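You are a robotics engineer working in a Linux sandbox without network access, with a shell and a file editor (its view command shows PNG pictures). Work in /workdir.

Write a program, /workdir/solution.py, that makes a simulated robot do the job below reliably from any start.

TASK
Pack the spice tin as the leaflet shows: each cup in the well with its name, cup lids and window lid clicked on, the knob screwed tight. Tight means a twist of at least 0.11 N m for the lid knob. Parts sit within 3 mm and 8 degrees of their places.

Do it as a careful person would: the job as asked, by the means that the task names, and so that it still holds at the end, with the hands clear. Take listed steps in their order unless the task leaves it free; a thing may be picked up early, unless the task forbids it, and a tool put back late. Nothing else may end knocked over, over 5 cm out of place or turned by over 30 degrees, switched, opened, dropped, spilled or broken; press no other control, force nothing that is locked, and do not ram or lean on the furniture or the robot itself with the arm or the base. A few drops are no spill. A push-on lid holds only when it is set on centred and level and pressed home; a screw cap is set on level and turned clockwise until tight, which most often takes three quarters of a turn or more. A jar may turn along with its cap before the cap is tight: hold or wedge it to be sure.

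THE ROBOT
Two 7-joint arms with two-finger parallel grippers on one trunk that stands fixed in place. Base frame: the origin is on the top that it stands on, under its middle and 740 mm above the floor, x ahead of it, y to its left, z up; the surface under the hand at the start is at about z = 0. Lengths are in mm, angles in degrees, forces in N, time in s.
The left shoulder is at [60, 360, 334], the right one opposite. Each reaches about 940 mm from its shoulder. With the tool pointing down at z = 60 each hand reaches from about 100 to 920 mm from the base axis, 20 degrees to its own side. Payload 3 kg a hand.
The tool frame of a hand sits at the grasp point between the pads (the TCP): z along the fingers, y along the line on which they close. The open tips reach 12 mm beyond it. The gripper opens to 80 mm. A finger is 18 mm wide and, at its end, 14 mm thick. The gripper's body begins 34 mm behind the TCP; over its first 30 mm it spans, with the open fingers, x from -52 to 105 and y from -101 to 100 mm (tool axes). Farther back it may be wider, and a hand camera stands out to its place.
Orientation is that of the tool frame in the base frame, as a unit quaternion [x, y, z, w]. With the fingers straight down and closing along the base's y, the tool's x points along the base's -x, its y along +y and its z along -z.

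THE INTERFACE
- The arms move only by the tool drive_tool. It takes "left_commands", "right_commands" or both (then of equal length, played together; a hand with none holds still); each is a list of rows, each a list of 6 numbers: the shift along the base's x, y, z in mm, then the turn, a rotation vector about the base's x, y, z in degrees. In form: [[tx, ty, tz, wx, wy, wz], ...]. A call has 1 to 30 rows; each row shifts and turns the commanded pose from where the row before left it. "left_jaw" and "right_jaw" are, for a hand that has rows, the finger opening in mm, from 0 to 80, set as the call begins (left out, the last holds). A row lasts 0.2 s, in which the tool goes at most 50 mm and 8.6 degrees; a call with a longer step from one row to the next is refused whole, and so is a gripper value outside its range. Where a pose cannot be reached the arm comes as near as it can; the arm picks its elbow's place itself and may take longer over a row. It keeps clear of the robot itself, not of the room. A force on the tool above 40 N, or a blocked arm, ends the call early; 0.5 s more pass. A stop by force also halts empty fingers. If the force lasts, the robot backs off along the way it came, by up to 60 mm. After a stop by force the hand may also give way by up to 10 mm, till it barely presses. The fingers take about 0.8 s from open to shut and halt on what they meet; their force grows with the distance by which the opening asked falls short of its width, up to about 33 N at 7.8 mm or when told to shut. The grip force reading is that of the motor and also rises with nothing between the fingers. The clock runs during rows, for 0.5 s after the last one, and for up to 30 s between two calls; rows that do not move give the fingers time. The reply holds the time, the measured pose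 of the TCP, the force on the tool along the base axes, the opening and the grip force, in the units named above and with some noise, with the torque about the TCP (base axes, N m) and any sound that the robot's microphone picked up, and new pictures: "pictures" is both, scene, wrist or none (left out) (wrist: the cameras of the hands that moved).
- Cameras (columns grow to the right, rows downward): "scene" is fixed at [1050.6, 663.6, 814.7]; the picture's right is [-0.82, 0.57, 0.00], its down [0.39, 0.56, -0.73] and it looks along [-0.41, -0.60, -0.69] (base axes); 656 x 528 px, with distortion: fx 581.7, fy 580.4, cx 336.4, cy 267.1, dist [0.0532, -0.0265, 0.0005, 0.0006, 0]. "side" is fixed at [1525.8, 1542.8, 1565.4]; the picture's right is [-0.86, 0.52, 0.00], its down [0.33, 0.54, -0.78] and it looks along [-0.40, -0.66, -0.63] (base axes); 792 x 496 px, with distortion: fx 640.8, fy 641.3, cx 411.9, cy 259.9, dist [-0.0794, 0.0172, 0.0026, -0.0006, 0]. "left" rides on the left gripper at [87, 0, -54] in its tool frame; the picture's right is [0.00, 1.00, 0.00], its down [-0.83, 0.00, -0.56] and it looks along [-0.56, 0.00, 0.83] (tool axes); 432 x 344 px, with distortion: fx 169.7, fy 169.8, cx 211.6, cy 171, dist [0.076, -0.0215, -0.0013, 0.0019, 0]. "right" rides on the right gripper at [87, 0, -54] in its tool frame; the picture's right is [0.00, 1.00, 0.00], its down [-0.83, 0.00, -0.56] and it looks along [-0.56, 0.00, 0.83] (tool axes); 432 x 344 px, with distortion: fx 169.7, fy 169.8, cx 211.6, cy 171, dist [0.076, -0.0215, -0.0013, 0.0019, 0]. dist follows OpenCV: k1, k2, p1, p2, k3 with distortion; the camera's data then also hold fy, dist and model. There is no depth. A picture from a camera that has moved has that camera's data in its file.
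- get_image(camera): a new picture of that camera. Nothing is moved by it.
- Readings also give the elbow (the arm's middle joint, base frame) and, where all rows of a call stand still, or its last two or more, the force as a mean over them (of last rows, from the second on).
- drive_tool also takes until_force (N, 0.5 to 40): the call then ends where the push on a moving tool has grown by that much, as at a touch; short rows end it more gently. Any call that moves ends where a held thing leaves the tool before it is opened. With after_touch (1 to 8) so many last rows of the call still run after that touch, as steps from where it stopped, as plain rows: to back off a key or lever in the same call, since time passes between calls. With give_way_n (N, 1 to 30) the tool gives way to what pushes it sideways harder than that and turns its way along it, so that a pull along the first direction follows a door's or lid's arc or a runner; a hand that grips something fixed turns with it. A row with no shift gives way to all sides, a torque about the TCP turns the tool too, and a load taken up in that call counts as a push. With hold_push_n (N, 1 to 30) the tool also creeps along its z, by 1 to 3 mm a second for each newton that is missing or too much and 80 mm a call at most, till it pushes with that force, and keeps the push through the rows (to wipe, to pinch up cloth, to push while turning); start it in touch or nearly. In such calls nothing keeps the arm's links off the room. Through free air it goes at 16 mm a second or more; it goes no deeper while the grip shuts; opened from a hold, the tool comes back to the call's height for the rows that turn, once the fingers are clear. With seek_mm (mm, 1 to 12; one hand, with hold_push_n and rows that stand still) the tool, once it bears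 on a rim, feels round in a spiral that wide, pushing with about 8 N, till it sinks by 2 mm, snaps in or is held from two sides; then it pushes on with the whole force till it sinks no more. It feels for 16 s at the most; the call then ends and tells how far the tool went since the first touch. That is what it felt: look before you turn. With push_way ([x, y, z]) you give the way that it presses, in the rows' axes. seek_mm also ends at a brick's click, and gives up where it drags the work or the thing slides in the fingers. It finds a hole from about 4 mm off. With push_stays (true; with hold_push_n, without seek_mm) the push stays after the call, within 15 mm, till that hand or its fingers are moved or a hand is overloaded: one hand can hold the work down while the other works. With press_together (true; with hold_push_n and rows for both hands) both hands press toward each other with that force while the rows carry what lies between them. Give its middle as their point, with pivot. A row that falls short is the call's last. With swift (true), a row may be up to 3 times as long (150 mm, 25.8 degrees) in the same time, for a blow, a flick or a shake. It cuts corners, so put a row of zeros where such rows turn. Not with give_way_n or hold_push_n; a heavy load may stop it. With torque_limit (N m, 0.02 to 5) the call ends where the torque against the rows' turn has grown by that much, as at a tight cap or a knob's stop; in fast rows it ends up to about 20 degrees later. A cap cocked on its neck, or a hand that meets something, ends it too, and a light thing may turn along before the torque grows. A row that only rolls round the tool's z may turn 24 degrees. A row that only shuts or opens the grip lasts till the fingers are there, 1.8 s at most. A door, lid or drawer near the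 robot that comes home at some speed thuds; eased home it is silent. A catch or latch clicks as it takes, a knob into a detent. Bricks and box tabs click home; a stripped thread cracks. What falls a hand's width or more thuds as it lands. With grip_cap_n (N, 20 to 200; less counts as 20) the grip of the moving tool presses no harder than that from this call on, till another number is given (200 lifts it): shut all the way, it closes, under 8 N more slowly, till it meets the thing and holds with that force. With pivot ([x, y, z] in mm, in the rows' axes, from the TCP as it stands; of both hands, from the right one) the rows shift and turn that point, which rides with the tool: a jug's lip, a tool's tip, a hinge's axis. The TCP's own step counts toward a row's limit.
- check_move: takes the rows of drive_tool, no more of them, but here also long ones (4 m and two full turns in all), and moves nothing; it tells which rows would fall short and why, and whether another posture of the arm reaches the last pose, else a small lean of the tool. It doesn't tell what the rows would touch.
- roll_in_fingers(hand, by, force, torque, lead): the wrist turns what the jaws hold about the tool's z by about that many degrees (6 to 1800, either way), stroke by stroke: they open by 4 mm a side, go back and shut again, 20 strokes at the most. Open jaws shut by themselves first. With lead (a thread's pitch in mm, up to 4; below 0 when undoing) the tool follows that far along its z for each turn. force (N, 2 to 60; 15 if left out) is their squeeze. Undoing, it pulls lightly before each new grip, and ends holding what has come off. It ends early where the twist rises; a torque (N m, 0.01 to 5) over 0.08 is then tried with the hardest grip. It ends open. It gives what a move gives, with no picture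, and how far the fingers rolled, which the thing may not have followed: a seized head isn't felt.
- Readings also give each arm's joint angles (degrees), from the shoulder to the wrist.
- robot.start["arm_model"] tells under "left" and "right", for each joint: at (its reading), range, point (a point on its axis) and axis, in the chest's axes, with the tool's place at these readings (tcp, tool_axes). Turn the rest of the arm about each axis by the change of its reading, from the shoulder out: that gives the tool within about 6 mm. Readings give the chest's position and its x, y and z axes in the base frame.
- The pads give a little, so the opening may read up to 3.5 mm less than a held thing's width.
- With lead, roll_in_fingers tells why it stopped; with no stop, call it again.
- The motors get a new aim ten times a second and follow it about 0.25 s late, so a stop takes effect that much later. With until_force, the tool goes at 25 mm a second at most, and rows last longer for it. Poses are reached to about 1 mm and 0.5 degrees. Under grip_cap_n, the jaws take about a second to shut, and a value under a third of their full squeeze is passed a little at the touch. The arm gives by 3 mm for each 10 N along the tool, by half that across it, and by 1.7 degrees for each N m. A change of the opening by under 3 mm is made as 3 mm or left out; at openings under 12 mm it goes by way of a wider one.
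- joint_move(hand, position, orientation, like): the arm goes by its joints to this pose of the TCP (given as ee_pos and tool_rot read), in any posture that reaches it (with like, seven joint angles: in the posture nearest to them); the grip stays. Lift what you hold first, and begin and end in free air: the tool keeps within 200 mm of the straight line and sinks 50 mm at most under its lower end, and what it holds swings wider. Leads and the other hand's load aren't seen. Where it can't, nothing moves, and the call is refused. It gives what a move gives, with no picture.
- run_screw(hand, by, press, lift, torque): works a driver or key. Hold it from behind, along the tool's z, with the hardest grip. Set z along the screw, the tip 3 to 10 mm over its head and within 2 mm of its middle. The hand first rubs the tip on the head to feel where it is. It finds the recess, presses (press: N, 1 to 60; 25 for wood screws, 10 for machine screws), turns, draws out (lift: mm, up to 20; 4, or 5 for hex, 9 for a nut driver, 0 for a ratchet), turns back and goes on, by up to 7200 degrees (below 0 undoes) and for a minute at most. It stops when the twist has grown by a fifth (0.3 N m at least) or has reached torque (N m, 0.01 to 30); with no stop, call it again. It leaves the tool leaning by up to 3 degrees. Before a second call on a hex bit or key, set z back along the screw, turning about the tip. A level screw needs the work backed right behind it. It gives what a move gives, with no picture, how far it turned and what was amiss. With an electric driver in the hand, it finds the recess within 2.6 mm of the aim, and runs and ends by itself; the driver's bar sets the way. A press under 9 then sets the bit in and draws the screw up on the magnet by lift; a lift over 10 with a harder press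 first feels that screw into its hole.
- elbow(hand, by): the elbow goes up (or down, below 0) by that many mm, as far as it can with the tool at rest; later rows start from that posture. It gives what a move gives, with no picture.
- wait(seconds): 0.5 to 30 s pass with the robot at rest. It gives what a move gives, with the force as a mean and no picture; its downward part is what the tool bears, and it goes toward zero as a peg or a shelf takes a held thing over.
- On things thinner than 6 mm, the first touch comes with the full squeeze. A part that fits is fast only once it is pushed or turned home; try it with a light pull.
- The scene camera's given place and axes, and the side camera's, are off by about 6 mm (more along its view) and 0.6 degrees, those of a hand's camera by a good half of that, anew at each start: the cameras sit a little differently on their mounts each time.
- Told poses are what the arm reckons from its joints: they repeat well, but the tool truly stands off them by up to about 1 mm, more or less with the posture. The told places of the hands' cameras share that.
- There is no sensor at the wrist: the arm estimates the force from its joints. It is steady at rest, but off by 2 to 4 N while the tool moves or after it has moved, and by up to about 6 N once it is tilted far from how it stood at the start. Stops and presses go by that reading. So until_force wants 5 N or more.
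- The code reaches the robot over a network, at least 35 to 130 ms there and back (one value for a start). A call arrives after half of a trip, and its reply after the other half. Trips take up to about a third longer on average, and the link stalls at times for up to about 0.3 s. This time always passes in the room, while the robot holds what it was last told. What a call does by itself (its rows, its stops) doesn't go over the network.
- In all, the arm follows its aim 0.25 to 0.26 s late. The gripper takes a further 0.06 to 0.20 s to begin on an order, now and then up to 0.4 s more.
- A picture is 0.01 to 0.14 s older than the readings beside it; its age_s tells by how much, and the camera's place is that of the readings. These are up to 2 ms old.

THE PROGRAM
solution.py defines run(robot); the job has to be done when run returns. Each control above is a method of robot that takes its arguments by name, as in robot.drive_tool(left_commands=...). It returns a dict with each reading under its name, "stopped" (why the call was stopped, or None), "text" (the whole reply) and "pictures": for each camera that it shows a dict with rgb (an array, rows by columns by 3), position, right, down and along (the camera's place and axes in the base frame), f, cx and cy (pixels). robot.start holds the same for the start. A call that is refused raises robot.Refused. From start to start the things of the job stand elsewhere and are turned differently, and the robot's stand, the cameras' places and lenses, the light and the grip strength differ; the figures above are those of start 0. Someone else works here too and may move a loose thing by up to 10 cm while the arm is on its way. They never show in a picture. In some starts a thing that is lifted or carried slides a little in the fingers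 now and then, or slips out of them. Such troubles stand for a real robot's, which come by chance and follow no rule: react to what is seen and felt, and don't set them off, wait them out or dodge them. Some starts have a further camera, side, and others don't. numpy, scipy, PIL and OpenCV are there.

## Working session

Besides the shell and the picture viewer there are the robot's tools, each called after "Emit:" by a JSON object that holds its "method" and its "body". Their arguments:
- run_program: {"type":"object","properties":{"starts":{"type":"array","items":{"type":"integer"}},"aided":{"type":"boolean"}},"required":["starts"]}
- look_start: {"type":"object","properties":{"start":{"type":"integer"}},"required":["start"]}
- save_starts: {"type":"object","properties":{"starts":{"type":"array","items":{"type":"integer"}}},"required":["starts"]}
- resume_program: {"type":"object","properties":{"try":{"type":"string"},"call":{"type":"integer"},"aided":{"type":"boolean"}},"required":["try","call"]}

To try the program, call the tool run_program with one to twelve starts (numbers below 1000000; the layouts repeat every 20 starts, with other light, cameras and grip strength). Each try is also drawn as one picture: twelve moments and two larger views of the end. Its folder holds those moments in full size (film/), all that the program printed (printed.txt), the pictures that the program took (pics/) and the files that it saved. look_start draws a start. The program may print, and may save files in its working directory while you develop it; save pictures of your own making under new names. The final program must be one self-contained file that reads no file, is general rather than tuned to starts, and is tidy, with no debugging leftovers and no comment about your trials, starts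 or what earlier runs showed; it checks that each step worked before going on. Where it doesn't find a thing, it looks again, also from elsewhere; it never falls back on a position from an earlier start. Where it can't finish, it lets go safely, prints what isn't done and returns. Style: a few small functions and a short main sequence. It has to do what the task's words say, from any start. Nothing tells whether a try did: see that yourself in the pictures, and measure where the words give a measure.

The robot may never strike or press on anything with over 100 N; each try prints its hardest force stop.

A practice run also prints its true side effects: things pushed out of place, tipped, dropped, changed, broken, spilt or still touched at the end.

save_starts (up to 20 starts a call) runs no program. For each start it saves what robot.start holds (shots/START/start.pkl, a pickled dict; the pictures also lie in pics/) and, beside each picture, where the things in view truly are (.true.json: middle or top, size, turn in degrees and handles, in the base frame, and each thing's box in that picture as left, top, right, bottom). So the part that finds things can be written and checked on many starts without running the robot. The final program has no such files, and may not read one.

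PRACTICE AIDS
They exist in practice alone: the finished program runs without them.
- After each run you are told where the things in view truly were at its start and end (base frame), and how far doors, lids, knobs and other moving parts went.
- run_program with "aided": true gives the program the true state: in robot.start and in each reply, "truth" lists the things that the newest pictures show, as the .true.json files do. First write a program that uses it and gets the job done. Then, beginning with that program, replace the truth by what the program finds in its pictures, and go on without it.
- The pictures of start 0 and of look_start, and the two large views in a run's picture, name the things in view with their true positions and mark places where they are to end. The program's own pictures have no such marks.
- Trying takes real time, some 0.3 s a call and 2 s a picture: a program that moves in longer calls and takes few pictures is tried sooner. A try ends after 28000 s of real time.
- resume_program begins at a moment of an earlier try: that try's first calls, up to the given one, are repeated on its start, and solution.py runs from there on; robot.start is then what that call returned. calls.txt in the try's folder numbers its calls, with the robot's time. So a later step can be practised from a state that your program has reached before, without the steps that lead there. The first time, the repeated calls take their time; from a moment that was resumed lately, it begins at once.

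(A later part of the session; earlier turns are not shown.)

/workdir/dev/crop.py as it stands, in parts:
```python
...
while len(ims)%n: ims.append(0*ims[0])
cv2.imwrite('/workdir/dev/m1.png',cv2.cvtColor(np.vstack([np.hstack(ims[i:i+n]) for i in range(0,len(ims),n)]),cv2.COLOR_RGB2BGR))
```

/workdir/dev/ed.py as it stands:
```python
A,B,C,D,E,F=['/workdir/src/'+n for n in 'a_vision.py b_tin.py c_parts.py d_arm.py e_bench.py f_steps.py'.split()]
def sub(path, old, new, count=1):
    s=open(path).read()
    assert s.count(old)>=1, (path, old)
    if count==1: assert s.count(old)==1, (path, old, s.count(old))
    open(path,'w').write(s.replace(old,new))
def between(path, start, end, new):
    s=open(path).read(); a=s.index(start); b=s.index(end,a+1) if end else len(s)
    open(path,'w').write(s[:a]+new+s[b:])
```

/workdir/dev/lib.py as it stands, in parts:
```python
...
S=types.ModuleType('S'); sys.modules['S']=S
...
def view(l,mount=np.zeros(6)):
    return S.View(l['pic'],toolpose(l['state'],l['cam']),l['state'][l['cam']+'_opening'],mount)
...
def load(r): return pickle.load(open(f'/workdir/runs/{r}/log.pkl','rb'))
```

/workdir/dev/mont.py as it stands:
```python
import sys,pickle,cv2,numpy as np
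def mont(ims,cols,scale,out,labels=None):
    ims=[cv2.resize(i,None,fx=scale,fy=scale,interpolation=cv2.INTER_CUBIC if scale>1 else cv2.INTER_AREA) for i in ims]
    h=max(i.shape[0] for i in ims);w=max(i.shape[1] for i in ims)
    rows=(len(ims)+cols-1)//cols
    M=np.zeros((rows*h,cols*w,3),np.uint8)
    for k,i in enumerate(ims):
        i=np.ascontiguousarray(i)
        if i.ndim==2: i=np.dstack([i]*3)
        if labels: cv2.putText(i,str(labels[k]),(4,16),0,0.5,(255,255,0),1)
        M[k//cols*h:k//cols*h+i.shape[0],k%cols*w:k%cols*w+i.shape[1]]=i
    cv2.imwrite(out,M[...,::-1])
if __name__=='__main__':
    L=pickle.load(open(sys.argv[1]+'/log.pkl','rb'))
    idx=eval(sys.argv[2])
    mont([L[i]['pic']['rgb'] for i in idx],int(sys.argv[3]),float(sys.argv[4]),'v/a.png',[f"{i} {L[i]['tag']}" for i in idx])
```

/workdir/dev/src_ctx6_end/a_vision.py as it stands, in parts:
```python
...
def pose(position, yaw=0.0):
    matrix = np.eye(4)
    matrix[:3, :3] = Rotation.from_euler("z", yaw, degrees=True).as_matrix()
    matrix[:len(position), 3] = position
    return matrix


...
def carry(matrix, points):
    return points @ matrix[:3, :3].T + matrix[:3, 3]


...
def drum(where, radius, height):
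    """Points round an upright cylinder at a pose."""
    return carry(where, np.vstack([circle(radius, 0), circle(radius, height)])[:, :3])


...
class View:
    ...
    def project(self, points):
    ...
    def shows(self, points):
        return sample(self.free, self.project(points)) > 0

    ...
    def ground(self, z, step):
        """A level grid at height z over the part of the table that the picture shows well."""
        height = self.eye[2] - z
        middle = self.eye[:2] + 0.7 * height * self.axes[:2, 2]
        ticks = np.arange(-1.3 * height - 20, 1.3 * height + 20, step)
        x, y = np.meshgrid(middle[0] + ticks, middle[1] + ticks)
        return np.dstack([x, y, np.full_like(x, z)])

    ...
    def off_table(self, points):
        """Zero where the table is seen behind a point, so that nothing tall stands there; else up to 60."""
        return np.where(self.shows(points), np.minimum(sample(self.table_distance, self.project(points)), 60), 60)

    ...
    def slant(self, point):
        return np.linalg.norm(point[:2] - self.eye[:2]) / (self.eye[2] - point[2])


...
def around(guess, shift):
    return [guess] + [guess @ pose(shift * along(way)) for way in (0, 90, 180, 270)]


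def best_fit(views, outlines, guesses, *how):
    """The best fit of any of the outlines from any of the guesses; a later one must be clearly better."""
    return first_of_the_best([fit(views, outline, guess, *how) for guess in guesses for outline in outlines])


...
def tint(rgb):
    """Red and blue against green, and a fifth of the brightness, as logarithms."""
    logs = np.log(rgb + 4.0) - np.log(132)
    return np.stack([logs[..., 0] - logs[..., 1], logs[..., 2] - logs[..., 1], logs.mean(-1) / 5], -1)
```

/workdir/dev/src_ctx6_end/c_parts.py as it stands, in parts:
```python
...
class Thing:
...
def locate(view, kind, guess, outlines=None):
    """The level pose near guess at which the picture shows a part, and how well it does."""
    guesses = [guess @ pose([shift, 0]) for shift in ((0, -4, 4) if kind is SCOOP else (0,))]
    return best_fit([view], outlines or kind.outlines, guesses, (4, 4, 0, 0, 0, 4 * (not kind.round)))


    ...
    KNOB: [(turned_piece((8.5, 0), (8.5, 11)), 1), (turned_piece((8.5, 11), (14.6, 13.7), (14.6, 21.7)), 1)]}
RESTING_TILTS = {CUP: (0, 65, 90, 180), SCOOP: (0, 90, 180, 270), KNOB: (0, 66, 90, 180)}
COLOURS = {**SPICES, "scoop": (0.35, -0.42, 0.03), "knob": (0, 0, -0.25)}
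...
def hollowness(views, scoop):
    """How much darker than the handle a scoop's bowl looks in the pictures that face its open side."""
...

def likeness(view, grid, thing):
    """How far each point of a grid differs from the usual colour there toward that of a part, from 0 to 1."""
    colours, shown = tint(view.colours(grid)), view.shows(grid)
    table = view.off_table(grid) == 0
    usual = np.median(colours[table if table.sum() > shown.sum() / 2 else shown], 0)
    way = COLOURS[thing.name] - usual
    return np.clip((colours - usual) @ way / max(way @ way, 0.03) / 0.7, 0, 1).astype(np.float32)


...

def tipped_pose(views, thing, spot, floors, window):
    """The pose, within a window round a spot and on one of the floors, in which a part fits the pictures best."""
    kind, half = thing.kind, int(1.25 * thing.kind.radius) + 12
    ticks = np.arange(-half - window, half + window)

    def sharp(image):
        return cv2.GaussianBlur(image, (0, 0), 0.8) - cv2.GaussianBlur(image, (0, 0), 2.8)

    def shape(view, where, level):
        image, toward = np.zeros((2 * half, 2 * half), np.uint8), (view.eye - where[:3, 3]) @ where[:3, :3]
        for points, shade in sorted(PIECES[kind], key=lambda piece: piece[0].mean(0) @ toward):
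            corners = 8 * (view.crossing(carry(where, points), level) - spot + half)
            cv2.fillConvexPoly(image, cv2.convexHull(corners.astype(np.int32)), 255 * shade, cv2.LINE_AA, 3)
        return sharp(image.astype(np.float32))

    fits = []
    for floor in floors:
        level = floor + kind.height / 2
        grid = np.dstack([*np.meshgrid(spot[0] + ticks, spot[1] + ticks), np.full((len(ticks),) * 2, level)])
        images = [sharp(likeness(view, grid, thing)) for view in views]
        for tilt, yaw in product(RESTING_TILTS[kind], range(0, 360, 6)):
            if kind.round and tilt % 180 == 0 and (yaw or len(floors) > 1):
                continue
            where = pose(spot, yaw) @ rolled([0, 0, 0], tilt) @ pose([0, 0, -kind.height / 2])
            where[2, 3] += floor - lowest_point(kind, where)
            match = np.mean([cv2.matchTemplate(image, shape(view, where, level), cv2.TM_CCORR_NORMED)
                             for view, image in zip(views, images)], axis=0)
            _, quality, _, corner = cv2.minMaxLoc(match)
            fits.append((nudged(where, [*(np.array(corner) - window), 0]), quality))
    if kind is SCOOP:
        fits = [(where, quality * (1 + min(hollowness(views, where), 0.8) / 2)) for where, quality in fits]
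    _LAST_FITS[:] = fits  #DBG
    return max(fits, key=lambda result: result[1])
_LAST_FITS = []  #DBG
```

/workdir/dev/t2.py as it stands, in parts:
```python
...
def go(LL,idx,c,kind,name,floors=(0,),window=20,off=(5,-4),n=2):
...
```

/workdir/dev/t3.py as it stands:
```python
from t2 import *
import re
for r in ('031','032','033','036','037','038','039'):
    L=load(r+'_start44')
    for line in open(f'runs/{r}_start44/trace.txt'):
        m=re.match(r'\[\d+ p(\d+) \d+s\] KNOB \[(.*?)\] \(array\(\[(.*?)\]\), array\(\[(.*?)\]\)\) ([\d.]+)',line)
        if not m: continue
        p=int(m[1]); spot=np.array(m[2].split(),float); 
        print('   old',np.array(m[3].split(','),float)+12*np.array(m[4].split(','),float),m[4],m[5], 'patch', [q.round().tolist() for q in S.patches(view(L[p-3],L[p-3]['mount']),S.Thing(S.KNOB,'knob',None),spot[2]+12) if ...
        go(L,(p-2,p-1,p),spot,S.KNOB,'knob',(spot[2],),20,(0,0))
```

```bash
cd /workdir/dev && cat > e1.py <<'EOF'
from ed import *
between(C,'def likeness(','def tipped_pose(','''def likeness(colours, usual, thing):
    """How far each colour leads from the usual one to that of a part, and not elsewhere, from 0 to 1."""
    way = COLOURS[thing.name] - usual
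    share = ((colours - usual) * way).sum(-1) / np.maximum((way * way).sum(-1), 0.03)
    stray = np.linalg.norm(colours - usual - np.clip(share, 0, 1.3)[..., None] * way, axis=-1)
    return (np.clip(share / 0.7, 0, 1) * np.exp(-(stray / STRAY) ** 2)).astype(np.float32)


def patches(view, thing, z):
    """The middles of the patches at a height that have about the colour and the size of a part."""
    grid, size = view.ground(z, 1.0), 2 * thing.kind.radius + thing.kind.height
    colours = view.colours(grid)
    usual = cv2.medianBlur(colours.astype(np.uint8), 2 * int(0.8 * size) + 1)
    alike = ((likeness(tint(colours), tint(usual), thing) > 0.55) & view.shows(grid)).astype(np.uint8)
    count, blobs, stats, _ = cv2.connectedComponentsWithStats(cv2.morphologyEx(alike, cv2.MORPH_OPEN, np.ones((7, 7))))
    return [grid[blobs == blob][:, :2].mean(0) for blob in range(1, count)
            if stats[blob, cv2.CC_STAT_AREA] > 350 and stats[blob, 2:4].max() < size]


''')
sub(C,'''    def shape(view, where, level):''','''    def seen(view, grid):
        colours, shown, table = tint(view.colours(grid)), view.shows(grid), view.off_table(grid) == 0
        return sharp(likeness(colours, np.median(colours[table if table.sum() > shown.sum() / 2 else shown], 0), thing))

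    def shape(view, where, level):''')
sub(C,"images = [sharp(likeness(view, grid, thing)) for view in views]","images = [seen(view, grid) for view in views]")
sub(C,'''    return max(fits, key=lambda result: result[1])
_LAST''','''    where, quality = max(fits, key=lambda result: result[1])
    middle = carry(where, np.array([0, 0, kind.height / 2]))[:2]
    return (where, quality) if window <= 20 else tipped_pose(views, thing, middle, floors)
_LAST''')
sub(C,"def tipped_pose(views, thing, spot, floors, window):","def tipped_pose(views, thing, spot, floors, window=20):")
sub(C,"RESTING_TILTS =","STRAY = 0.3  #DBG\nRESTING_TILTS =")
EOF
python3 e1.py; cd ..; time python3 dev/t2.py; time python3 dev/t3.py
```

```text
mustard (13, 14, 15, 16) (634, -468, 26) 0.5:   [ 633. -468.   26.] [-1.  0.  0.] -90 0.45 |  [ 634. -467.   26.] [ 1. -0.  0.] 90 0.33 |
mustard (17, 18, 19) (634, -468, 26) 0.4:   [ 633. -468.   26.] [-1.  0.  0.] -90 0.48 |  [ 635. -468.   26.] [ 1. -0.  0.] 90 0.35 |
mustard (22, 23, 24, 25) (675, -487, 26) 0.6:   [ 673. -486.   26.] [-1.  0.  0.] -90 0.41 |  [ 675. -486.   26.] [ 1. -0.  0.] 90 0.38 |
mustard (26, 27, 28) (675, -487, 26) 0.4:   [ 674. -487.   26.] [-1.  0.  0.] -90 0.5 |  [ 676. -487.   26.] [ 1. -0.  0.] 90 0.39 |
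mustard (22, 24, 25) (675, -487, 26) 0.4:   [ 673. -486.   26.] [-1.  0.  0.] -90 0.38 |  [ 675. -486.   26.] [ 1. -0.  0.] 90 0.35 |
turmeric (41, 42, 43, 44) (674, -355, 26) 0.5:   [ 671. -354.   26.] [-1.  0.  0.] -90 0.34 |  [ 672. -354.   26.] [ 1.  -0.1  0. ] 84 0.25 |
turmeric (45, 46, 47) (674, -355, 26) 0.4:   [ 673. -353.   26.] [-1.  -0.1  0. ] -84 0.51 |  [ 675. -353.   26.] [1.  0.1 0. ] 96 0.46 |
rock salt (51, 52, 53, 54) (425, -519, 18) 0.5:   [ 424. -519.   18.] [0. 0. 1.] 0 0.77 |  [ 425. -519.   18.] [ 0. -0. -1.] 0 0.48 |
salt (47, 48, 49) (701, -183, 31) 0.4:   [ 701. -182.   30.] [-0.4  0.8  0.4] -156 0.64 |  [ 702. -179.   26.] [ 0.2 -1.   0. ] 12 0.25 |
salt (43, 44, 45, 46) (701, -183, 31) 0.6:   [ 700. -182.   30.] [-0.4  0.8  0.4] -156 0.65 |  [ 704. -189.   26.] [-0.3  1.   0. ] -162 0.24 |
cumin (36, 37, 38, 39) (503, -85, 30) 9.9:   [505. -83.  30.] [0.7 0.7 0. ] 132 0.35 |  [503. -85.  30.] [-0.7 -0.7  0. ] -48 0.34 |  [505. -81.  34.] [0.5 0.7 0.4] 144 0.15 |
mint (36, 37, 38, 39) (503, -85, 30) 10.1:   [561.  -9.  30.] [-1.   0.2  0. ] -102 0.1 |  [563.   3.  74.] [0.6 0.7 0.4] 138 0.09 |  [568. -13.  34.] [-0.8 -0.4  0.4] -66 0.09 |
scoop (104, 105) (708, -211, 9) 0.6:   [ 707. -211.    9.] [-1.   0.1 -0. ] 84 0.79 |  [ 708. -211.    9.] [ 1.  -0.2  0. ] 78 0.66 |  [ 708. -210.    9.] [ 1.  -0.1 -0. ] -96 0.64 |
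scoop (32, 33, 34, 35) (630, 345, 7) 1.3:   [630. 345.   6.] [0. 0. 1.] 72 0.72 |  [630. 345.   6.] [ 0. -0. -1.] 72 0.58 |  [630. 344.   9.] [ 0.9 -0.4  0. ] 66 0.42 |
scoop (36, 37, 38) (630, 345, 7) 1.0:   [629. 344.   6.] [0. 0. 1.] 72 0.65 |  [629. 344.   6.] [ 0. -0. -1.] 72 0.54 |  [629. 344.   9.] [ 1.  -0.3  0. ] 72 0.48 |
mustard 12 [[579.0, -519.0], [832.0, -515.0], [639.0, -472.0], [576.0, -230.0], [684.0, -204.0]]
mustard 21 [[865.0, -530.0], [579.0, -519.0], [680.0, -491.0]]
turmeric 40 [[686.0, -347.0]]
salt 43 [[747.0, -421.0], [652.0, -401.0], [609.0, -284.0], [699.0, -195.0], [577.0, 44.0]]
salt 44 [[625.0, -296.0], [693.0, -292.0], [893.0, -262.0], [702.0, -179.0]]
salt 45 [[766.0, -386.0], [695.0, -184.0], [408.0, -183.0], [436.0, -74.0], [804.0, 12.0], [571.0, 74.0]]
salt 46 [[761.0, -453.0], [723.0, -464.0], [446.0, -433.0], [452.0, -356.0], [480.0, -273.0], [711.0, -208.0], [487.0, -181.0], [695.0, -179.0], [524.0, -148.0], [839.0, -6.0]]
scoop 104 [[710.0, -210.0], [537.0, -35.0]]
search (13, 14, 15) [ 634.24 -466.45    1.69] 3.675160838524551 0.33769063180827885
search (41, 42, 43) [ 676.06 -353.1     3.57] 4.771191115194216 0.32456140350877194
search (36, 37, 38) [555.51 -93.03  80.51] 27.874712760654383 0.47863247863247865
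search (37, 38, 39) [ 502.86 -156.44   -2.99] 8.485892408295435 0.4334763948497854
   old [ 641.6 -306.7    9.7]  0.,  0., -1. 0.58 patch [[634.0, -311.0]]
knob (13, 14, 15) [ 634.1 -311.2    0. ] 0.3:   [ 641. -307.   10.] [ 0. -0. -1.] 0 0.6 |  [ 640. -307.   13.] [-0.1 -0.9  0.4] -6 0.37 |
   old [ 637.  -324.5   14.6] -0.5, -0.9,  0.  0.66 patch [[634.0, -327.0]]
knob (17, 18, 19) [ 634.  -326.8    0. ] 0.3:   [ 637. -325.   15.] [-0.5 -0.9  0. ] -30 0.69 |  [ 635. -326.   15.] [1.  0.1 0. ] 96 0.44 |
   old [ 626.9 -300.9   12. ] 0., 0., 1. 0.8 patch [[623.0, -303.0]]
knob (21, 22, 23) [ 622.4 -303.9    0. ] 0.3:   [ 627. -301.   12.] [0. 0. 1.] 0 0.79 |  [ 627. -301.   15.] [-0.8  0.6  0. ] -126 0.45 |
   old [ 663.3 -324.6    9.7]  0.,  0., -1. 0.63 patch [[658.0, -326.0]]
knob (27, 28, 29) [ 658.3 -326.1    0. ] 0.3:   [ 663. -324.   10.] [ 0. -0. -1.] 0 0.64 |  [ 662. -325.   13.] [-0.1 -0.9  0.4] -6 0.36 |
   old [ 631.2 -300.5   14.6] -0.5, -0.9,  0.  0.65 patch [[629.0, -302.0]]
knob (31, 32, 33) [ 628.7 -302.3    0. ] 0.3:   [ 631. -300.   15.] [-0.5 -0.9  0. ] -30 0.67 |  [ 632. -302.   15.] [-0.4  0.9  0. ] -156 0.45 |
   old [ 621.9 -284.8   12. ] 0., 0., 1. 0.79 patch [[619.0, -287.0]]
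knob (35, 36, 37) [ 616.9 -288.3    0. ] 0.3:   [ 622. -285.   12.] [0. 0. 1.] 0 0.78 |  [ 625. -282.   13.] [-0.7 -0.5  0.4] -54 0.43 |
   old [537.9 -64.4  98.7] 0., 0., 1. 0.51 patch [[538.0, -60.0]]
knob (14, 15, 16) [539.4 -63.4  86.7] 0.3:   [538. -64.  99.] [0. 0. 1.] 0 0.62 |  [543. -63.  99.] [-0.9 -0.2  0.4] -78 0.39 |
   old [681.3  53.5  12. ] 0., 0., 1. 0.78 patch [[679.0, 54.0]]
knob (18, 19, 20) [678.3  53.    0. ] 0.3:   [681.  53.  12.] [0. 0. 1.] 0 0.78 |  [678.  56.  13.] [ 0.6 -0.7  0.4] 42 0.49 |
   old [ 465.  -155.    96.4]  0.,  0., -1. 0.55 patch [[458.0, -152.0]]
knob (24, 25, 26) [ 462.  -154.5   86.7] 0.3:   [ 465. -156.   96.] [ 0. -0. -1.] 0 0.58 |  [ 466. -154.   99.] [ 0.9 -0.1  0.4] 84 0.29 |
   old [ 495.1 -318.2   14.6] 0.9, 0.5, 0.  0.56 patch [[496.0, -318.0]]
knob (28, 29, 30) [ 494.4 -318.7    0. ] 0.3:   [ 494. -319.   15.] [0.9 0.5 0. ] 120 0.59 |  [ 495. -317.   13.] [ 0.  -0.9  0.4] 0 0.43 |
   old [ 494.8 -318.4   14.6] 0.9, 0.5, 0.  0.56 patch [[496.0, -318.0]]
knob (32, 33, 34) [ 494.6 -318.4    0. ] 0.3:   [ 495. -318.   15.] [0.9 0.5 0. ] 120 0.6 |  [ 496. -316.   13.] [ 0.  -0.9  0.4] 0 0.43 |
   old [ 495.2 -318.4   14.6] 0.9, 0.5, 0.  0.55 patch [[496.0, -318.0]]
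knob (36, 37, 38) [ 495.  -318.4    0. ] 0.3:   [ 495. -318.   15.] [0.9 0.5 0. ] 120 0.57 |  [ 496. -316.   13.] [ 0.  -0.9  0.4] 0 0.44 |
   old [ 495.  -318.5   14.6] 0.9, 0.5, 0.  0.56 patch [[496.0, -318.0]]
knob (40, 41, 42) [ 494.9 -318.5    0. ] 0.3:   [ 495. -318.   15.] [0.9 0.5 0. ] 120 0.57 |  [ 496. -316.   13.] [ 0.  -0.9  0.4] 0 0.43 |
   old [ 495.  -318.4   14.6] 0.9, 0.5, 0.  0.56 patch [[496.0, -318.0]]
knob (44, 45, 46) [ 495.3 -318.4    0. ] 0.3:   [ 494. -318.   15.] [0.9 0.5 0. ] 120 0.59 |  [ 496. -316.   13.] [ 0.  -0.9  0.4] 0 0.43 |
   old [ 479.2 -135.1   99.3] 0.5, 0.8, 0.4 0.74 patch [[480.0, -135.0]]
knob (13, 14, 15) [ 480.1 -135.6   86.7] 0.3:   [ 479. -136.   99.] [0.4 0.8 0.4] 156 0.7 |  [ 480. -135.  101.] [0.4 0.9 0. ] 156 0.4 |
   old [ 488.1 -109.1   96.4]  0.,  0., -1. 0.45 patch [[479.0, -115.0]]
knob (13, 14, 15) [ 480.6 -115.6   86.7] 0.3:   [ 489. -109.   96.] [ 0. -0. -1.] 0 0.51 |  [ 489. -109.   99.] [ 0.3 -0.9  0.4] 18 0.33 |
   old [ 649.2 -253.4   14.6] 0.7, 0.7, 0.  0.6 patch [[650.0, -252.0]]
knob (17, 18, 19) [ 648.7 -253.9    0. ] 0.3:   [ 650. -254.   15.] [0.7 0.7 0. ] 132 0.61 |  [ 650. -251.   13.] [ 0.2 -0.9  0.4] 12 0.43 |
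   old [ 658.1 -250.3   12. ] 0., 0., 1. 0.76 patch [[654.0, -253.0]]
knob (21, 22, 23) [ 653.1 -253.8    0. ] 0.3:   [ 658. -251.   12.] [0. 0. 1.] 0 0.79 |  [ 661. -248.   13.] [-0.7 -0.6  0.4] -48 0.43 |
   old [606.1 -50.1  14.6]  0.2, -1. ,  0.  0.12 patch [[627.0, -67.0]]
knob (27, 28, 29) [626.6 -67.2   0. ] 0.3:   [613. -79.  13.] [-0.1 -0.9  0.4] -6 0.12 |  [609. -69.  13.] [0.9 0.2 0.4] 102 0.1 |
   old [541.4 -66.3  96.4]  0.,  0., -1. 0.55 patch [[545.0, -67.0]]
knob (30, 31, 32) [541.9 -76.3  86.7] 0.3:   [542. -66.  96.] [ 0. -0. -1.] 0 0.48 |  [542. -67.  99.] [ 0.9 -0.3  0.4] 72 0.31 |
   old [684.7  70.   14.6] 0.5, 0.9, 0.  0.62 patch [[684.0, 71.0]]
knob (34, 35, 36) [683.7  70.3   0. ] 0.3:   [685.  69.  15.] [0.5 0.9 0. ] 150 0.65 |  [685.  71.  15.] [ 0.4 -0.9  0. ] 24 0.48 |
   old [675.4  77.5  12. ] 0., 0., 1. 0.82 patch [[672.0, 75.0]]
knob (38, 39, 40) [670.9  74.5   0. ] 0.3:   [676.  78.  12.] [0. 0. 1.] 0 0.8 |  [673.  74.  13.] [0.6 0.7 0.4] 138 0.51 |
   old [489.9 -83.5 101.3]  0.4, -0.9,  0.  0.2 patch [[497.0, -97.0]]
knob (44, 45, 46) [494.8 -97.5  86.7] 0.3:   [475. -84.  99.] [0.9 0.1 0.4] 96 0.23 |  [480. -84.  99.] [0. 0. 1.] 0 0.22 |
   old [488.7 -84.3 114.7] 0., 0., 1. 0.61 patch [[484.0, -86.0]]
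knob (47, 48, 49) [488.2 -89.8 102.7] 0.3:   [489. -84. 115.] [0. 0. 1.] 0 0.55 |  [483. -84. 115.] [ 0.9 -0.   0.4] 90 0.39 |
   old [ 543.7 -314.8    9.7]  0.,  0., -1. 0.6 patch [[542.0, -316.0]]
knob (13, 14, 15) [ 542.2 -316.8    0. ] 0.3:   [ 543. -315.   10.] [ 0. -0. -1.] 0 0.62 |  [ 543. -316.   13.] [-0.1 -0.9  0.4] -6 0.36 |
   old [ 527.3 -335.7   14.6] -0.9, -0.5,  0.  0.69 patch [[525.0, -337.0]]
knob (17, 18, 19) [ 524.  -337.7    0. ] 0.3:   [ 527. -336.   15.] [-0.9 -0.5  0. ] -60 0.72 |  [ 525. -336.   15.] [ 0.9 -0.4  0. ] 66 0.55 |
   old [ 526.2 -323.4   12. ] 0., 0., 1. 0.79 patch [[523.0, -325.0]]
knob (21, 22, 23) [ 521.7 -326.4    0. ] 0.3:   [ 527. -323.   12.] [0. 0. 1.] 0 0.77 |  [ 527. -323.   15.] [-0.7  0.7  0. ] -132 0.43 |
   old [ 517.4 -514.8    9.7]  0.,  0., -1. 0.63 patch [[513.0, -517.0]]
knob (27, 28, 29) [ 513.9 -516.8    0. ] 0.3:   [ 517. -515.   10.] [ 0. -0. -1.] 0 0.61 |  [ 516. -517.   13.] [ 0.7 -0.6  0.4] 48 0.36 |
   old [ 484.6 -325.4   14.6] -1.,  0.,  0. 0.72 patch [[483.0, -326.0]]
knob (31, 32, 33) [ 482.1 -326.4    0. ] 0.3:   [ 485. -325.   15.] [-1.  -0.1  0. ] -84 0.74 |  [ 482. -324.   15.] [ 0.6 -0.8  0. ] 36 0.56 |
   old [ 482.7 -326.2   12.6] -0.9, -0.1,  0.4 0.74 patch [[479.0, -327.0]]
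knob (35, 36, 37) [ 478.8 -327.3    0. ] 0.3:   [ 483. -326.   13.] [-0.9 -0.1  0.4] -84 0.72 |  [ 480. -325.   13.] [ 0.3 -0.9  0.4] 18 0.46 |
   old [ 514.5 -518.5    9.7]  0.,  0., -1. 0.64 patch [[511.0, -519.0]]
knob (13, 14, 15) [ 511. -520.    0.] 0.3:   [ 515. -518.   10.] [ 0. -0. -1.] 0 0.6 |  [ 513. -520.   13.] [-0.7  0.5  0.4] -126 0.35 |
   old [ 572.9 -336.6   14.6] 0.9, 0.5, 0.  0.56 patch [[574.0, -336.0]]
knob (17, 18, 19) [ 572.2 -337.6    0. ] 0.3:   [ 572. -337.   15.] [0.9 0.5 0. ] 120 0.58 |  [ 573. -336.   13.] [ 0.1 -0.9  0.4] 6 0.42 |
   old [ 574.  -333.5   12. ] 0., 0., 1. 0.79 patch [[573.0, -335.0]]
knob (21, 22, 23) [ 571.  -336.5    0. ] 0.3:   [ 574. -334.   12.] [0. 0. 1.] 0 0.79 |  [ 574. -334.   15.] [-0.7  0.7  0. ] -138 0.44 |
   old [ 735.  -107.2   12.6] -0.9, -0.2,  0.4 0.69 patch [[732.0, -109.0]]
knob (27, 28, 29) [ 731.3 -109.     0. ] 0.3:   [ 735. -107.   13.] [-0.9 -0.2  0.4] -78 0.71 |  [ 732. -110.   15.] [0.5 0.9 0. ] 150 0.42 |
   old [ 685.7 -224.9   12. ] 0., 0., 1. 0.77 patch [[680.0, -227.0]]
knob (31, 32, 33) [ 678.7 -227.9    0. ] 0.3:   [ 686. -225.   12.] [0. 0. 1.] 0 0.78 |  [ 684. -222.   13.] [ 0.5 -0.8  0.4] 30 0.43 |
   old [ 407.4 -340.5   12.6] 0.7, 0.6, 0.4 0.71 patch [[406.0, -340.0]]
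knob (37, 38, 39) [ 405.5 -340.7    0. ] 0.3:   [ 408. -341.   13.] [0.7 0.6 0.4] 132 0.71 |  [ 406. -338.   13.] [ 0.5 -0.8  0.4] 30 0.39 |
   old [ 557.1 -331.3   12. ] 0., 0., 1. 0.79 patch [[556.0, -333.0]]
knob (41, 42, 43) [ 554.1 -334.3    0. ] 0.3:   [ 557. -331.   12.] [0. 0. 1.] 0 0.81 |  [ 558. -331.   15.] [-0.8  0.6  0. ] -126 0.44 |
   old [ 393.5 -350.6   12.6] 0.9, 0. , 0.4 0.69 patch [[392.0, -354.0]]
knob (47, 48, 49) [ 392.  -353.1    0. ] 0.3:   [ 394. -351.   13.] [ 0.9 -0.   0.4] 90 0.68 |  [ 396. -350.   13.] [-0.3 -0.9  0.4] -18 0.39 |
   old [ 560.8 -326.8   12. ] 0., 0., 1. 0.78 patch [[559.0, -328.0]]
knob (51, 52, 53) [ 557.3 -329.3    0. ] 0.3:   [ 560. -326.   12.] [0. 0. 1.] 0 0.76 |  [ 561. -326.   15.] [-0.7  0.7  0. ] -132 0.43 |
   old [481.6 -86.7  98.7] 0., 0., 1. 0.18 patch [[473.0, -90.0]]
knob (59, 60, 61) [473.1 -89.2  86.7] 0.3:   [477. -87.  99.] [0.9 0.2 0.4] 102 0.25 |  [482. -86.  99.] [0. 0. 1.] 0 0.24 |
   old [488.6 -84.4 114.7] 0., 0., 1. 0.62 patch []
knob (62, 63, 64) [484.1 -86.4 102.7] 0.3:   [489. -84. 115.] [0. 0. 1.] 0 0.58 |  [488. -81. 115.] [ 0.1 -0.9  0.4] 6 0.42 |
real	1m52.188s
user	1m37.712s
sys	0m13.779s

real	0m22.464s
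user	0m20.719s
sys	0m1.443s
```

```bash
cd /workdir && cat > dev/t6.py <<'EOF'
from t2 import *
L=load('041_start46'); M=load('040_start46'); N=load('040_start50'); K=load('042_start46')
def mk(a,b):
    def likeness(colours, usual, thing):
        way = S.COLOURS[thing.name] - usual
        length=np.sqrt(np.maximum((way * way).sum(-1), 0.03))
        share = ((colours - usual) * way).sum(-1) / length**2
        stray = np.linalg.norm(colours - usual - np.clip(share, 0, 2)[..., None] * way, axis=-1)
        return (np.clip(share / 0.7, 0, 1) * np.exp(-(stray / (a+b*length)) ** 2)).astype(np.float32)
    return likeness
for a,b in ((99,0),(0.3,0),(0.45,0),(0.15,0.4)):
    S.likeness=mk(a,b); print(a,b)
    go(L,(13,14,15,16),(634,-468,26),S.CUP,'mustard')
    go(K,(22,23,24,25),(675,-487,26),S.CUP,'mustard')
    go(K,(41,42,43,44),(674,-355,26),S.CUP,'turmeric')
    go(K,(45,46,47),(674,-355,26),S.CUP,'turmeric')
    go(L,(36,37,38,39),(503,-85,30),S.CUP,'cumin',range(4,48,4),80,(40,30),2)
EOF
time python3 dev/t6.py
```

```text
99 0
mustard (13, 14, 15, 16) (634, -468, 26) 0.6:   [ 633. -468.   26.] [-1.  0.  0.] -90 0.44 |  [ 635. -467.   26.] [ 1. -0.  0.] 90 0.32 |
mustard (22, 23, 24, 25) (675, -487, 26) 0.5:   [ 674. -486.   26.] [-1.  0.  0.] -90 0.43 |  [ 675. -486.   26.] [ 1. -0.  0.] 90 0.37 |
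turmeric (41, 42, 43, 44) (674, -355, 26) 0.6:   [ 672. -354.   26.] [-1.  0.  0.] -90 0.44 |  [ 677. -353.   26.] [1.  0.1 0. ] 96 0.3 |
turmeric (45, 46, 47) (674, -355, 26) 0.4:   [ 673. -353.   26.] [-1.  -0.1  0. ] -84 0.58 |  [ 675. -353.   26.] [1.  0.1 0. ] 96 0.5 |
cumin (36, 37, 38, 39) (503, -85, 30) 10.0:   [501. -87.  30.] [-0.7 -0.7  0. ] -48 0.41 |  [502. -86.  30.] [0.7 0.7 0. ] 132 0.28 |
0.3 0
mustard (13, 14, 15, 16) (634, -468, 26) 0.6:   [ 633. -468.   26.] [-1.  0.  0.] -90 0.45 |  [ 634. -467.   26.] [ 1. -0.  0.] 90 0.33 |
mustard (22, 23, 24, 25) (675, -487, 26) 0.5:   [ 673. -486.   26.] [-1.  0.  0.] -90 0.41 |  [ 675. -486.   26.] [ 1. -0.  0.] 90 0.38 |
turmeric (41, 42, 43, 44) (674, -355, 26) 0.6:   [ 671. -354.   26.] [-1.  0.  0.] -90 0.41 |  [ 676. -353.   26.] [1.  0.1 0. ] 96 0.3 |
turmeric (45, 46, 47) (674, -355, 26) 0.4:   [ 673. -353.   26.] [-1.  -0.1  0. ] -84 0.56 |  [ 675. -353.   26.] [1.  0.1 0. ] 96 0.5 |
cumin (36, 37, 38, 39) (503, -85, 30) 10.1:   [505. -83.  30.] [0.7 0.7 0. ] 132 0.36 |  [503. -85.  30.] [-0.7 -0.7  0. ] -48 0.35 |
0.45 0
mustard (13, 14, 15, 16) (634, -468, 26) 0.5:   [ 633. -468.   26.] [-1.  0.  0.] -90 0.45 |  [ 634. -467.   26.] [ 1. -0.  0.] 90 0.33 |
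mustard (22, 23, 24, 25) (675, -487, 26) 0.6:   [ 673. -486.   26.] [-1.  0.  0.] -90 0.43 |  [ 675. -486.   26.] [ 1. -0.  0.] 90 0.38 |
turmeric (41, 42, 43, 44) (674, -355, 26) 0.5:   [ 671. -354.   26.] [-1.  0.  0.] -90 0.43 |  [ 677. -353.   26.] [1.  0.1 0. ] 96 0.31 |
turmeric (45, 46, 47) (674, -355, 26) 0.4:   [ 673. -353.   26.] [-1.  -0.1  0. ] -84 0.58 |  [ 675. -353.   26.] [1.  0.1 0. ] 96 0.51 |
cumin (36, 37, 38, 39) (503, -85, 30) 10.3:   [505. -83.  30.] [0.7 0.7 0. ] 132 0.33 |  [503. -85.  30.] [-0.7 -0.7  0. ] -48 0.32 |
0.15 0.4
mustard (13, 14, 15, 16) (634, -468, 26) 0.6:   [ 633. -468.   26.] [-1.  0.  0.] -90 0.45 |  [ 635. -468.   26.] [ 1. -0.  0.] 90 0.33 |
mustard (22, 23, 24, 25) (675, -487, 26) 0.6:   [ 673. -487.   26.] [-1.  0.  0.] -90 0.4 |  [ 675. -486.   26.] [ 1. -0.  0.] 90 0.37 |
turmeric (41, 42, 43, 44) (674, -355, 26) 0.6:   [ 672. -354.   26.] [-1.  0.  0.] -90 0.44 |  [ 677. -353.   26.] [1.  0.1 0. ] 96 0.31 |
turmeric (45, 46, 47) (674, -355, 26) 0.4:   [ 673. -353.   26.] [-1.  -0.1  0. ] -84 0.58 |  [ 675. -353.   26.] [1.  0.1 0. ] 96 0.51 |
cumin (36, 37, 38, 39) (503, -85, 30) 10.0:   [505. -83.  30.] [0.7 0.7 0. ] 132 0.35 |  [503. -85.  30.] [-0.7 -0.7  0. ] -48 0.34 |
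real	0m51.494s
user	0m49.671s
sys	0m0.805s
```

```bash
cd /workdir/dev && cat > e1.py <<'EOF'
from ed import *
sub(C,"np.clip(share, 0, 1.3)[..., None]","np.clip(share, 0, 2)[..., None]")
sub(C,"(stray / STRAY)","(stray / 0.45)")
sub(C,"STRAY = 0.3  #DBG\n","")
EOF
python3 e1.py; cd ..; ls -la runs/*/log.pkl | awk '{print $5/1e6, $9}' | tail -50; cat > dev/t5.py <<'EOF'
from lib import *
import os
for r in sorted(glob.glob('runs/040_*'))+sorted(glob.glob('runs/025_*'))+['runs/042_start46']:
    if not os.path.exists(r+'/log.pkl'): continue
    try: L=load(r[5:])
    except Exception as e: print(r,e); continue
    out=[]; lids=[]
    for i,l in enumerate(L):
        if l['mount'] is None or not np.any(l['mount']) or l['held']: continue
        v=None
        for t in l['truth'] or []:
            if t['name']=='spice scoop' and (i%2==0 or i>90):
                v=v or view(l,l['mount']); g=S.pose([*t['centre'][:2],t['foot_top_z'][0] if t['tilt']<10 else 0],t['yaw'])
                if v.slant(g[:3,3])>1.15 or not v.shows(S.drum(g,40,10)).all(): continue
                w,q=S.locate(v,S.SCOOP,g)
                if q<0.45: continue
                out.append((round(float(S.hollowness([v],w)),2),i,t['tilt'],int(g[2,3]),round(float(v.slant(g[:3,3])),2)))
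            if t['name']=='cup lid' and t['foot_top_z'][0]<2 and (i%5==0 or t['tilt']>90):
                v=v or view(l,l['mount']); g=S.pose(t['centre'][:2])
                if v.slant(g[:3,3])>1.15 or not v.shows(S.drum(g,30,20)).all(): continue
                w,q=S.locate(v,S.CUP_LID,g)
                q2=S.best_fit([v],[S.LID_ON_ITS_BACK],S.around(w,3))[1]
                lids.append((round(float(q2-q),2),round(float(q),2),i,t['tilt']))
    out.sort(); lids.sort(reverse=True)
    print(r,len(out),[o for o in out if o[2]<10][:4],'median',np.median([o[0] for o in out]) if out else None, 'tipped',[o for o in out if o[2]>10][-4:])
    print('    lids',len(lids),[x for x in lids if x[3]<90][:3],[x for x in lids if x[3]>90])
EOF
time python3 dev/t5.py
```

```text
0.905148 runs/011_start0/log.pkl
5.42969 runs/012_start0/log.pkl
8.59618 runs/013_start20/log.pkl
8.59608 runs/013_start21/log.pkl
8.59608 runs/013_start22/log.pkl
8.59602 runs/013_start23/log.pkl
8.59612 runs/013_start24/log.pkl
8.5961 runs/013_start25/log.pkl
8.5961 runs/013_start26/log.pkl
8.59617 runs/013_start27/log.pkl
8.59616 runs/013_start28/log.pkl
8.59615 runs/013_start29/log.pkl
16.7422 runs/014_start22/log.pkl
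28.7727 runs/015_start30/log.pkl
20.2316 runs/016_start32/log.pkl
33.2684 runs/018_start33/log.pkl
40.475 runs/019_start32/log.pkl
12.134 runs/020_start31/log.pkl
52.1722 runs/022_start34/log.pkl
53.5167 runs/022_start35/log.pkl
32.8228 runs/022_start36/log.pkl
49.4722 runs/022_start37/log.pkl
49.4721 runs/022_start38/log.pkl
26.5229 runs/022_start39/log.pkl
80.9607 runs/025_start40/log.pkl
50.367 runs/025_start41/log.pkl
46.3212 runs/025_start42/log.pkl
59.8111 runs/025_start43/log.pkl
50.3693 runs/025_start44/log.pkl
36.4214 runs/025_start45/log.pkl
80.9869 runs/030_start44/log.pkl
17.8967 runs/031_start44/log.pkl
21.0284 runs/032_start44/log.pkl
5e-06 runs/033_start44/log.pkl
0.898966 runs/034_start44/log.pkl
22.8154 runs/035_start44/log.pkl
7.16043 runs/036_start44/log.pkl
22.3703 runs/037_start44/log.pkl
17.0025 runs/038_start44/log.pkl
29.0802 runs/039_start44/log.pkl
24.2764 runs/040_start46/log.pkl
53.9665 runs/040_start47/log.pkl
45.8717 runs/040_start48/log.pkl
48.1205 runs/040_start49/log.pkl
63.8628 runs/040_start50/log.pkl
49.019 runs/040_start51/log.pkl
55.7629 runs/040_start52/log.pkl
44.9715 runs/040_start53/log.pkl
26.0727 runs/041_start46/log.pkl
26.5246 runs/042_start46/log.pkl
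runs/040_start46 12 [(0.64, 46, 0, 0, 0.67), (0.8, 52, 0, 0, 0.61), (0.9, 48, 0, 0, 0.43), (0.9, 52, 0, 0, 1.01)] median 1.07 tipped []
    lids 3 [(-0.24, 0.96, 10, 0), (-0.24, 0.94, 50, 0), (-0.32, 0.97, 45, 0)] []
runs/040_start47 25 [(0.46, 106, 0, 62, 0.63), (0.67, 74, 0, 0, 0.71), (0.75, 68, 0, 0, 0.96), (0.78, 102, 0, 62, 0.68)] median 1.27 tipped []
    lids 9 [(-0.16, 0.85, 70, 0), (-0.21, 0.88, 10, 0), (-0.33, 0.99, 80, 0)] []
runs/040_start48 15 [(0.4, 88, 0, 62, 0.67), (0.61, 64, 0, 0, 0.91), (0.75, 6, 0, 0, 1.04), (0.78, 84, 0, 0, 0.48)] median 1.2 tipped []
    lids 0 [] []
runs/040_start49 15 [(0.31, 66, 0, 0, 1.12), (0.48, 88, 0, 0, 0.54), (0.87, 38, 0, 0, 1.14), (1.03, 60, 0, 0, 0.56)] median 1.24 tipped []
    lids 5 [(-0.21, 0.96, 10, 0), (-0.24, 0.98, 10, 0), (-0.28, 0.91, 80, 0)] []
runs/040_start50 35 [(0.55, 86, 0, 0, 0.81), (0.65, 93, 0, 0, 0.26), (0.66, 95, 0, 0, 0.54), (0.68, 97, 0, 0, 0.5)] median 0.74 tipped [(0.13, 105, 90, 0, 0.47), (0.13, 109, 90, 0, 0.47), (0.13, 121, 90, 0, 0.47), (0.15, 113, 90, 0, 0.47)]
    lids 4 [(-0.19, 0.89, 10, 0), (-0.22, 0.96, 10, 0), (-0.33, 0.99, 85, 0)] []
runs/040_start51 19 [(0.42, 102, 0, 62, 0.69), (0.75, 70, 0, 0, 1.03), (0.75, 98, 0, 0, 0.5), (0.8, 64, 0, 0, 0.31)] median 1.21 tipped []
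    lids 3 [(-0.24, 0.96, 10, 0), (-0.34, 0.93, 70, 0), (-0.39, 1.0, 60, 0)] []
runs/040_start52 19 [(0.16, 108, 0, 62, 0.69), (0.26, 104, 0, 0, 0.49), (0.32, 111, 0, 0, 0.5), (0.41, 114, 0, 62, 0.68)] median 1.0 tipped []
    lids 3 [(-0.11, 0.83, 15, 0), (-0.39, 1.0, 80, 0), (-0.4, 0.97, 80, 0)] []
runs/040_start53 14 [(0.41, 93, 0, 62, 0.67), (0.63, 92, 0, 62, 0.67), (0.71, 38, 0, 0, 0.82), (0.72, 62, 0, 0, 0.61)] median 1.155 tipped []
    lids 1 [(-0.23, 0.94, 10, 0)] []
runs/025_start40 22 [(0.45, 70, 0, 0, 0.88), (0.47, 101, 0, 62, 0.65), (0.57, 126, 0, 62, 0.55), (0.58, 153, 0, 62, 0.56)] median 1.0950000000000002 tipped []
    lids 2 [(-0.27, 0.96, 10, 0), (-0.34, 0.92, 70, 0)] []
runs/025_start41 16 [(0.43, 97, 0, 62, 0.64), (0.75, 93, 0, 0, 0.47), (0.87, 98, 0, 0, 0.45), (0.9, 96, 0, 62, 0.65)] median 1.335 tipped []
    lids 4 [(-0.23, 0.97, 55, 0), (-0.29, 0.97, 10, 0), (-0.33, 0.99, 40, 0)] []
runs/025_start42 13 [(0.49, 96, 0, 62, 0.73), (0.55, 64, 0, 0, 0.82), (0.68, 62, 0, 0, 0.71), (0.89, 6, 0, 0, 0.95)] median 0.99 tipped []
    lids 4 [(-0.18, 0.94, 10, 0), (-0.23, 0.95, 70, 0), (-0.33, 1.0, 70, 0)] []
runs/025_start43 25 [(0.42, 111, 4, 62, 0.66), (0.49, 124, 0, 62, 1.03), (0.66, 121, 0, 0, 0.5), (0.71, 113, 0, 0, 0.49)] median 1.05 tipped []
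    lids 5 [(0.05, 0.15, 40, 0), (-0.01, 0.24, 70, 0), (-0.25, 0.76, 45, 0)] []
runs/025_start44 21 [(0.44, 94, 0, 0, 0.55), (0.79, 6, 0, 0, 1.0), (1.02, 96, 0, 0, 0.44), (1.02, 101, 0, 0, 0.45)] median 1.36 tipped []
    lids 2 [(-0.21, 0.95, 10, 0), (-0.28, 0.92, 65, 0)] []
runs/025_start45 9 [(0.51, 66, 0, 0, 0.93), (0.69, 36, 0, 0, 1.12), (0.7, 36, 0, 0, 0.78), (0.93, 6, 0, 0, 1.07)] median 1.13 tipped []
    lids 2 [(-0.21, 0.94, 10, 0), (-0.23, 0.94, 10, 0)] []
runs/042_start46 14 [(0.55, 36, 0, 0, 0.66), (0.67, 34, 0, 0, 0.66), (0.88, 32, 0, 0, 0.67), (0.92, 40, 0, 0, 0.45)] median 1.165 tipped []
    lids 29 [(-0.07, 0.76, 5, 0), (-0.2, 0.85, 5, 0), (-0.23, 0.92, 5, 0)] [(0.46, 0.54, 11, 180), (0.4, 0.56, 32, 180), (0.35, 0.34, 15, 180), (0.28, 0.39, 16, 180), (0.27, 0.62, 18, 180), (0.24, 0.63, 19, 180), (0.24, 0.54, 30, 180), (0.21, 0.62, 12, 180), (0.21, 0.29, 35, 180), (0.2, 0.66, 17, 180), (0.2, 0.65, 31, 180), (0.16, 0.66, 31, 180), (0.14, 0.35, 35, 180), (0.13, 0.64, 38, 180), (0.1, 0.38, 36, 180), (0.04, 0.5, 13, 180), (-0.04, 0.64, 14, 180)]
real	0m35.242s
user	0m33.913s
sys	0m0.759s
```

```bash
cd /workdir && cat > dev/t7.py <<'EOF'
from lib import *
ims=[]
for r,idx in (('040_start52',(104,105,108,109,111,114,115)),('040_start50',(105,109,110,111,113,116,117,118))):
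    L=load(r)
    for i in idx:
        l=L[i]; v=view(l,l['mount']); ee=np.array(l['state'][l['cam']+'_ee_pos'])
        ts=sorted([t for t in l['truth'] if t['name']=='spice scoop'],key=lambda t:np.hypot(*(np.array(t['centre'][:2])-ee[:2])))
        if not ts: continue
        t=ts[0]; g=S.pose([*t['centre'][:2],t['centre'][2]-6.5],t['yaw']); w,q=S.locate(v,S.SCOOP,g)
        u=v.project(np.array([t['centre']]))[0]
        im=cv2.resize(cv2.getRectSubPix(v.rgb.astype(np.uint8),(110,110),tuple(map(float,u))),(330,330),interpolation=cv2.INTER_CUBIC)
        cv2.putText(im,f"{i} t{t['tilt']} h{S.hollowness([v],w):.2f} q{q:.2f} {l['held']}",(3,18),0,0.55,(0,255,0),2); ims.append(im)
while len(ims)%5: ims.append(0*ims[0])
cv2.imwrite('dev/m1.png',np.vstack([np.hstack(ims[i:i+5]) for i in range(0,len(ims),5)])[...,::-1])
EOF
python3 dev/t7.py
```

```text
(no output)
```

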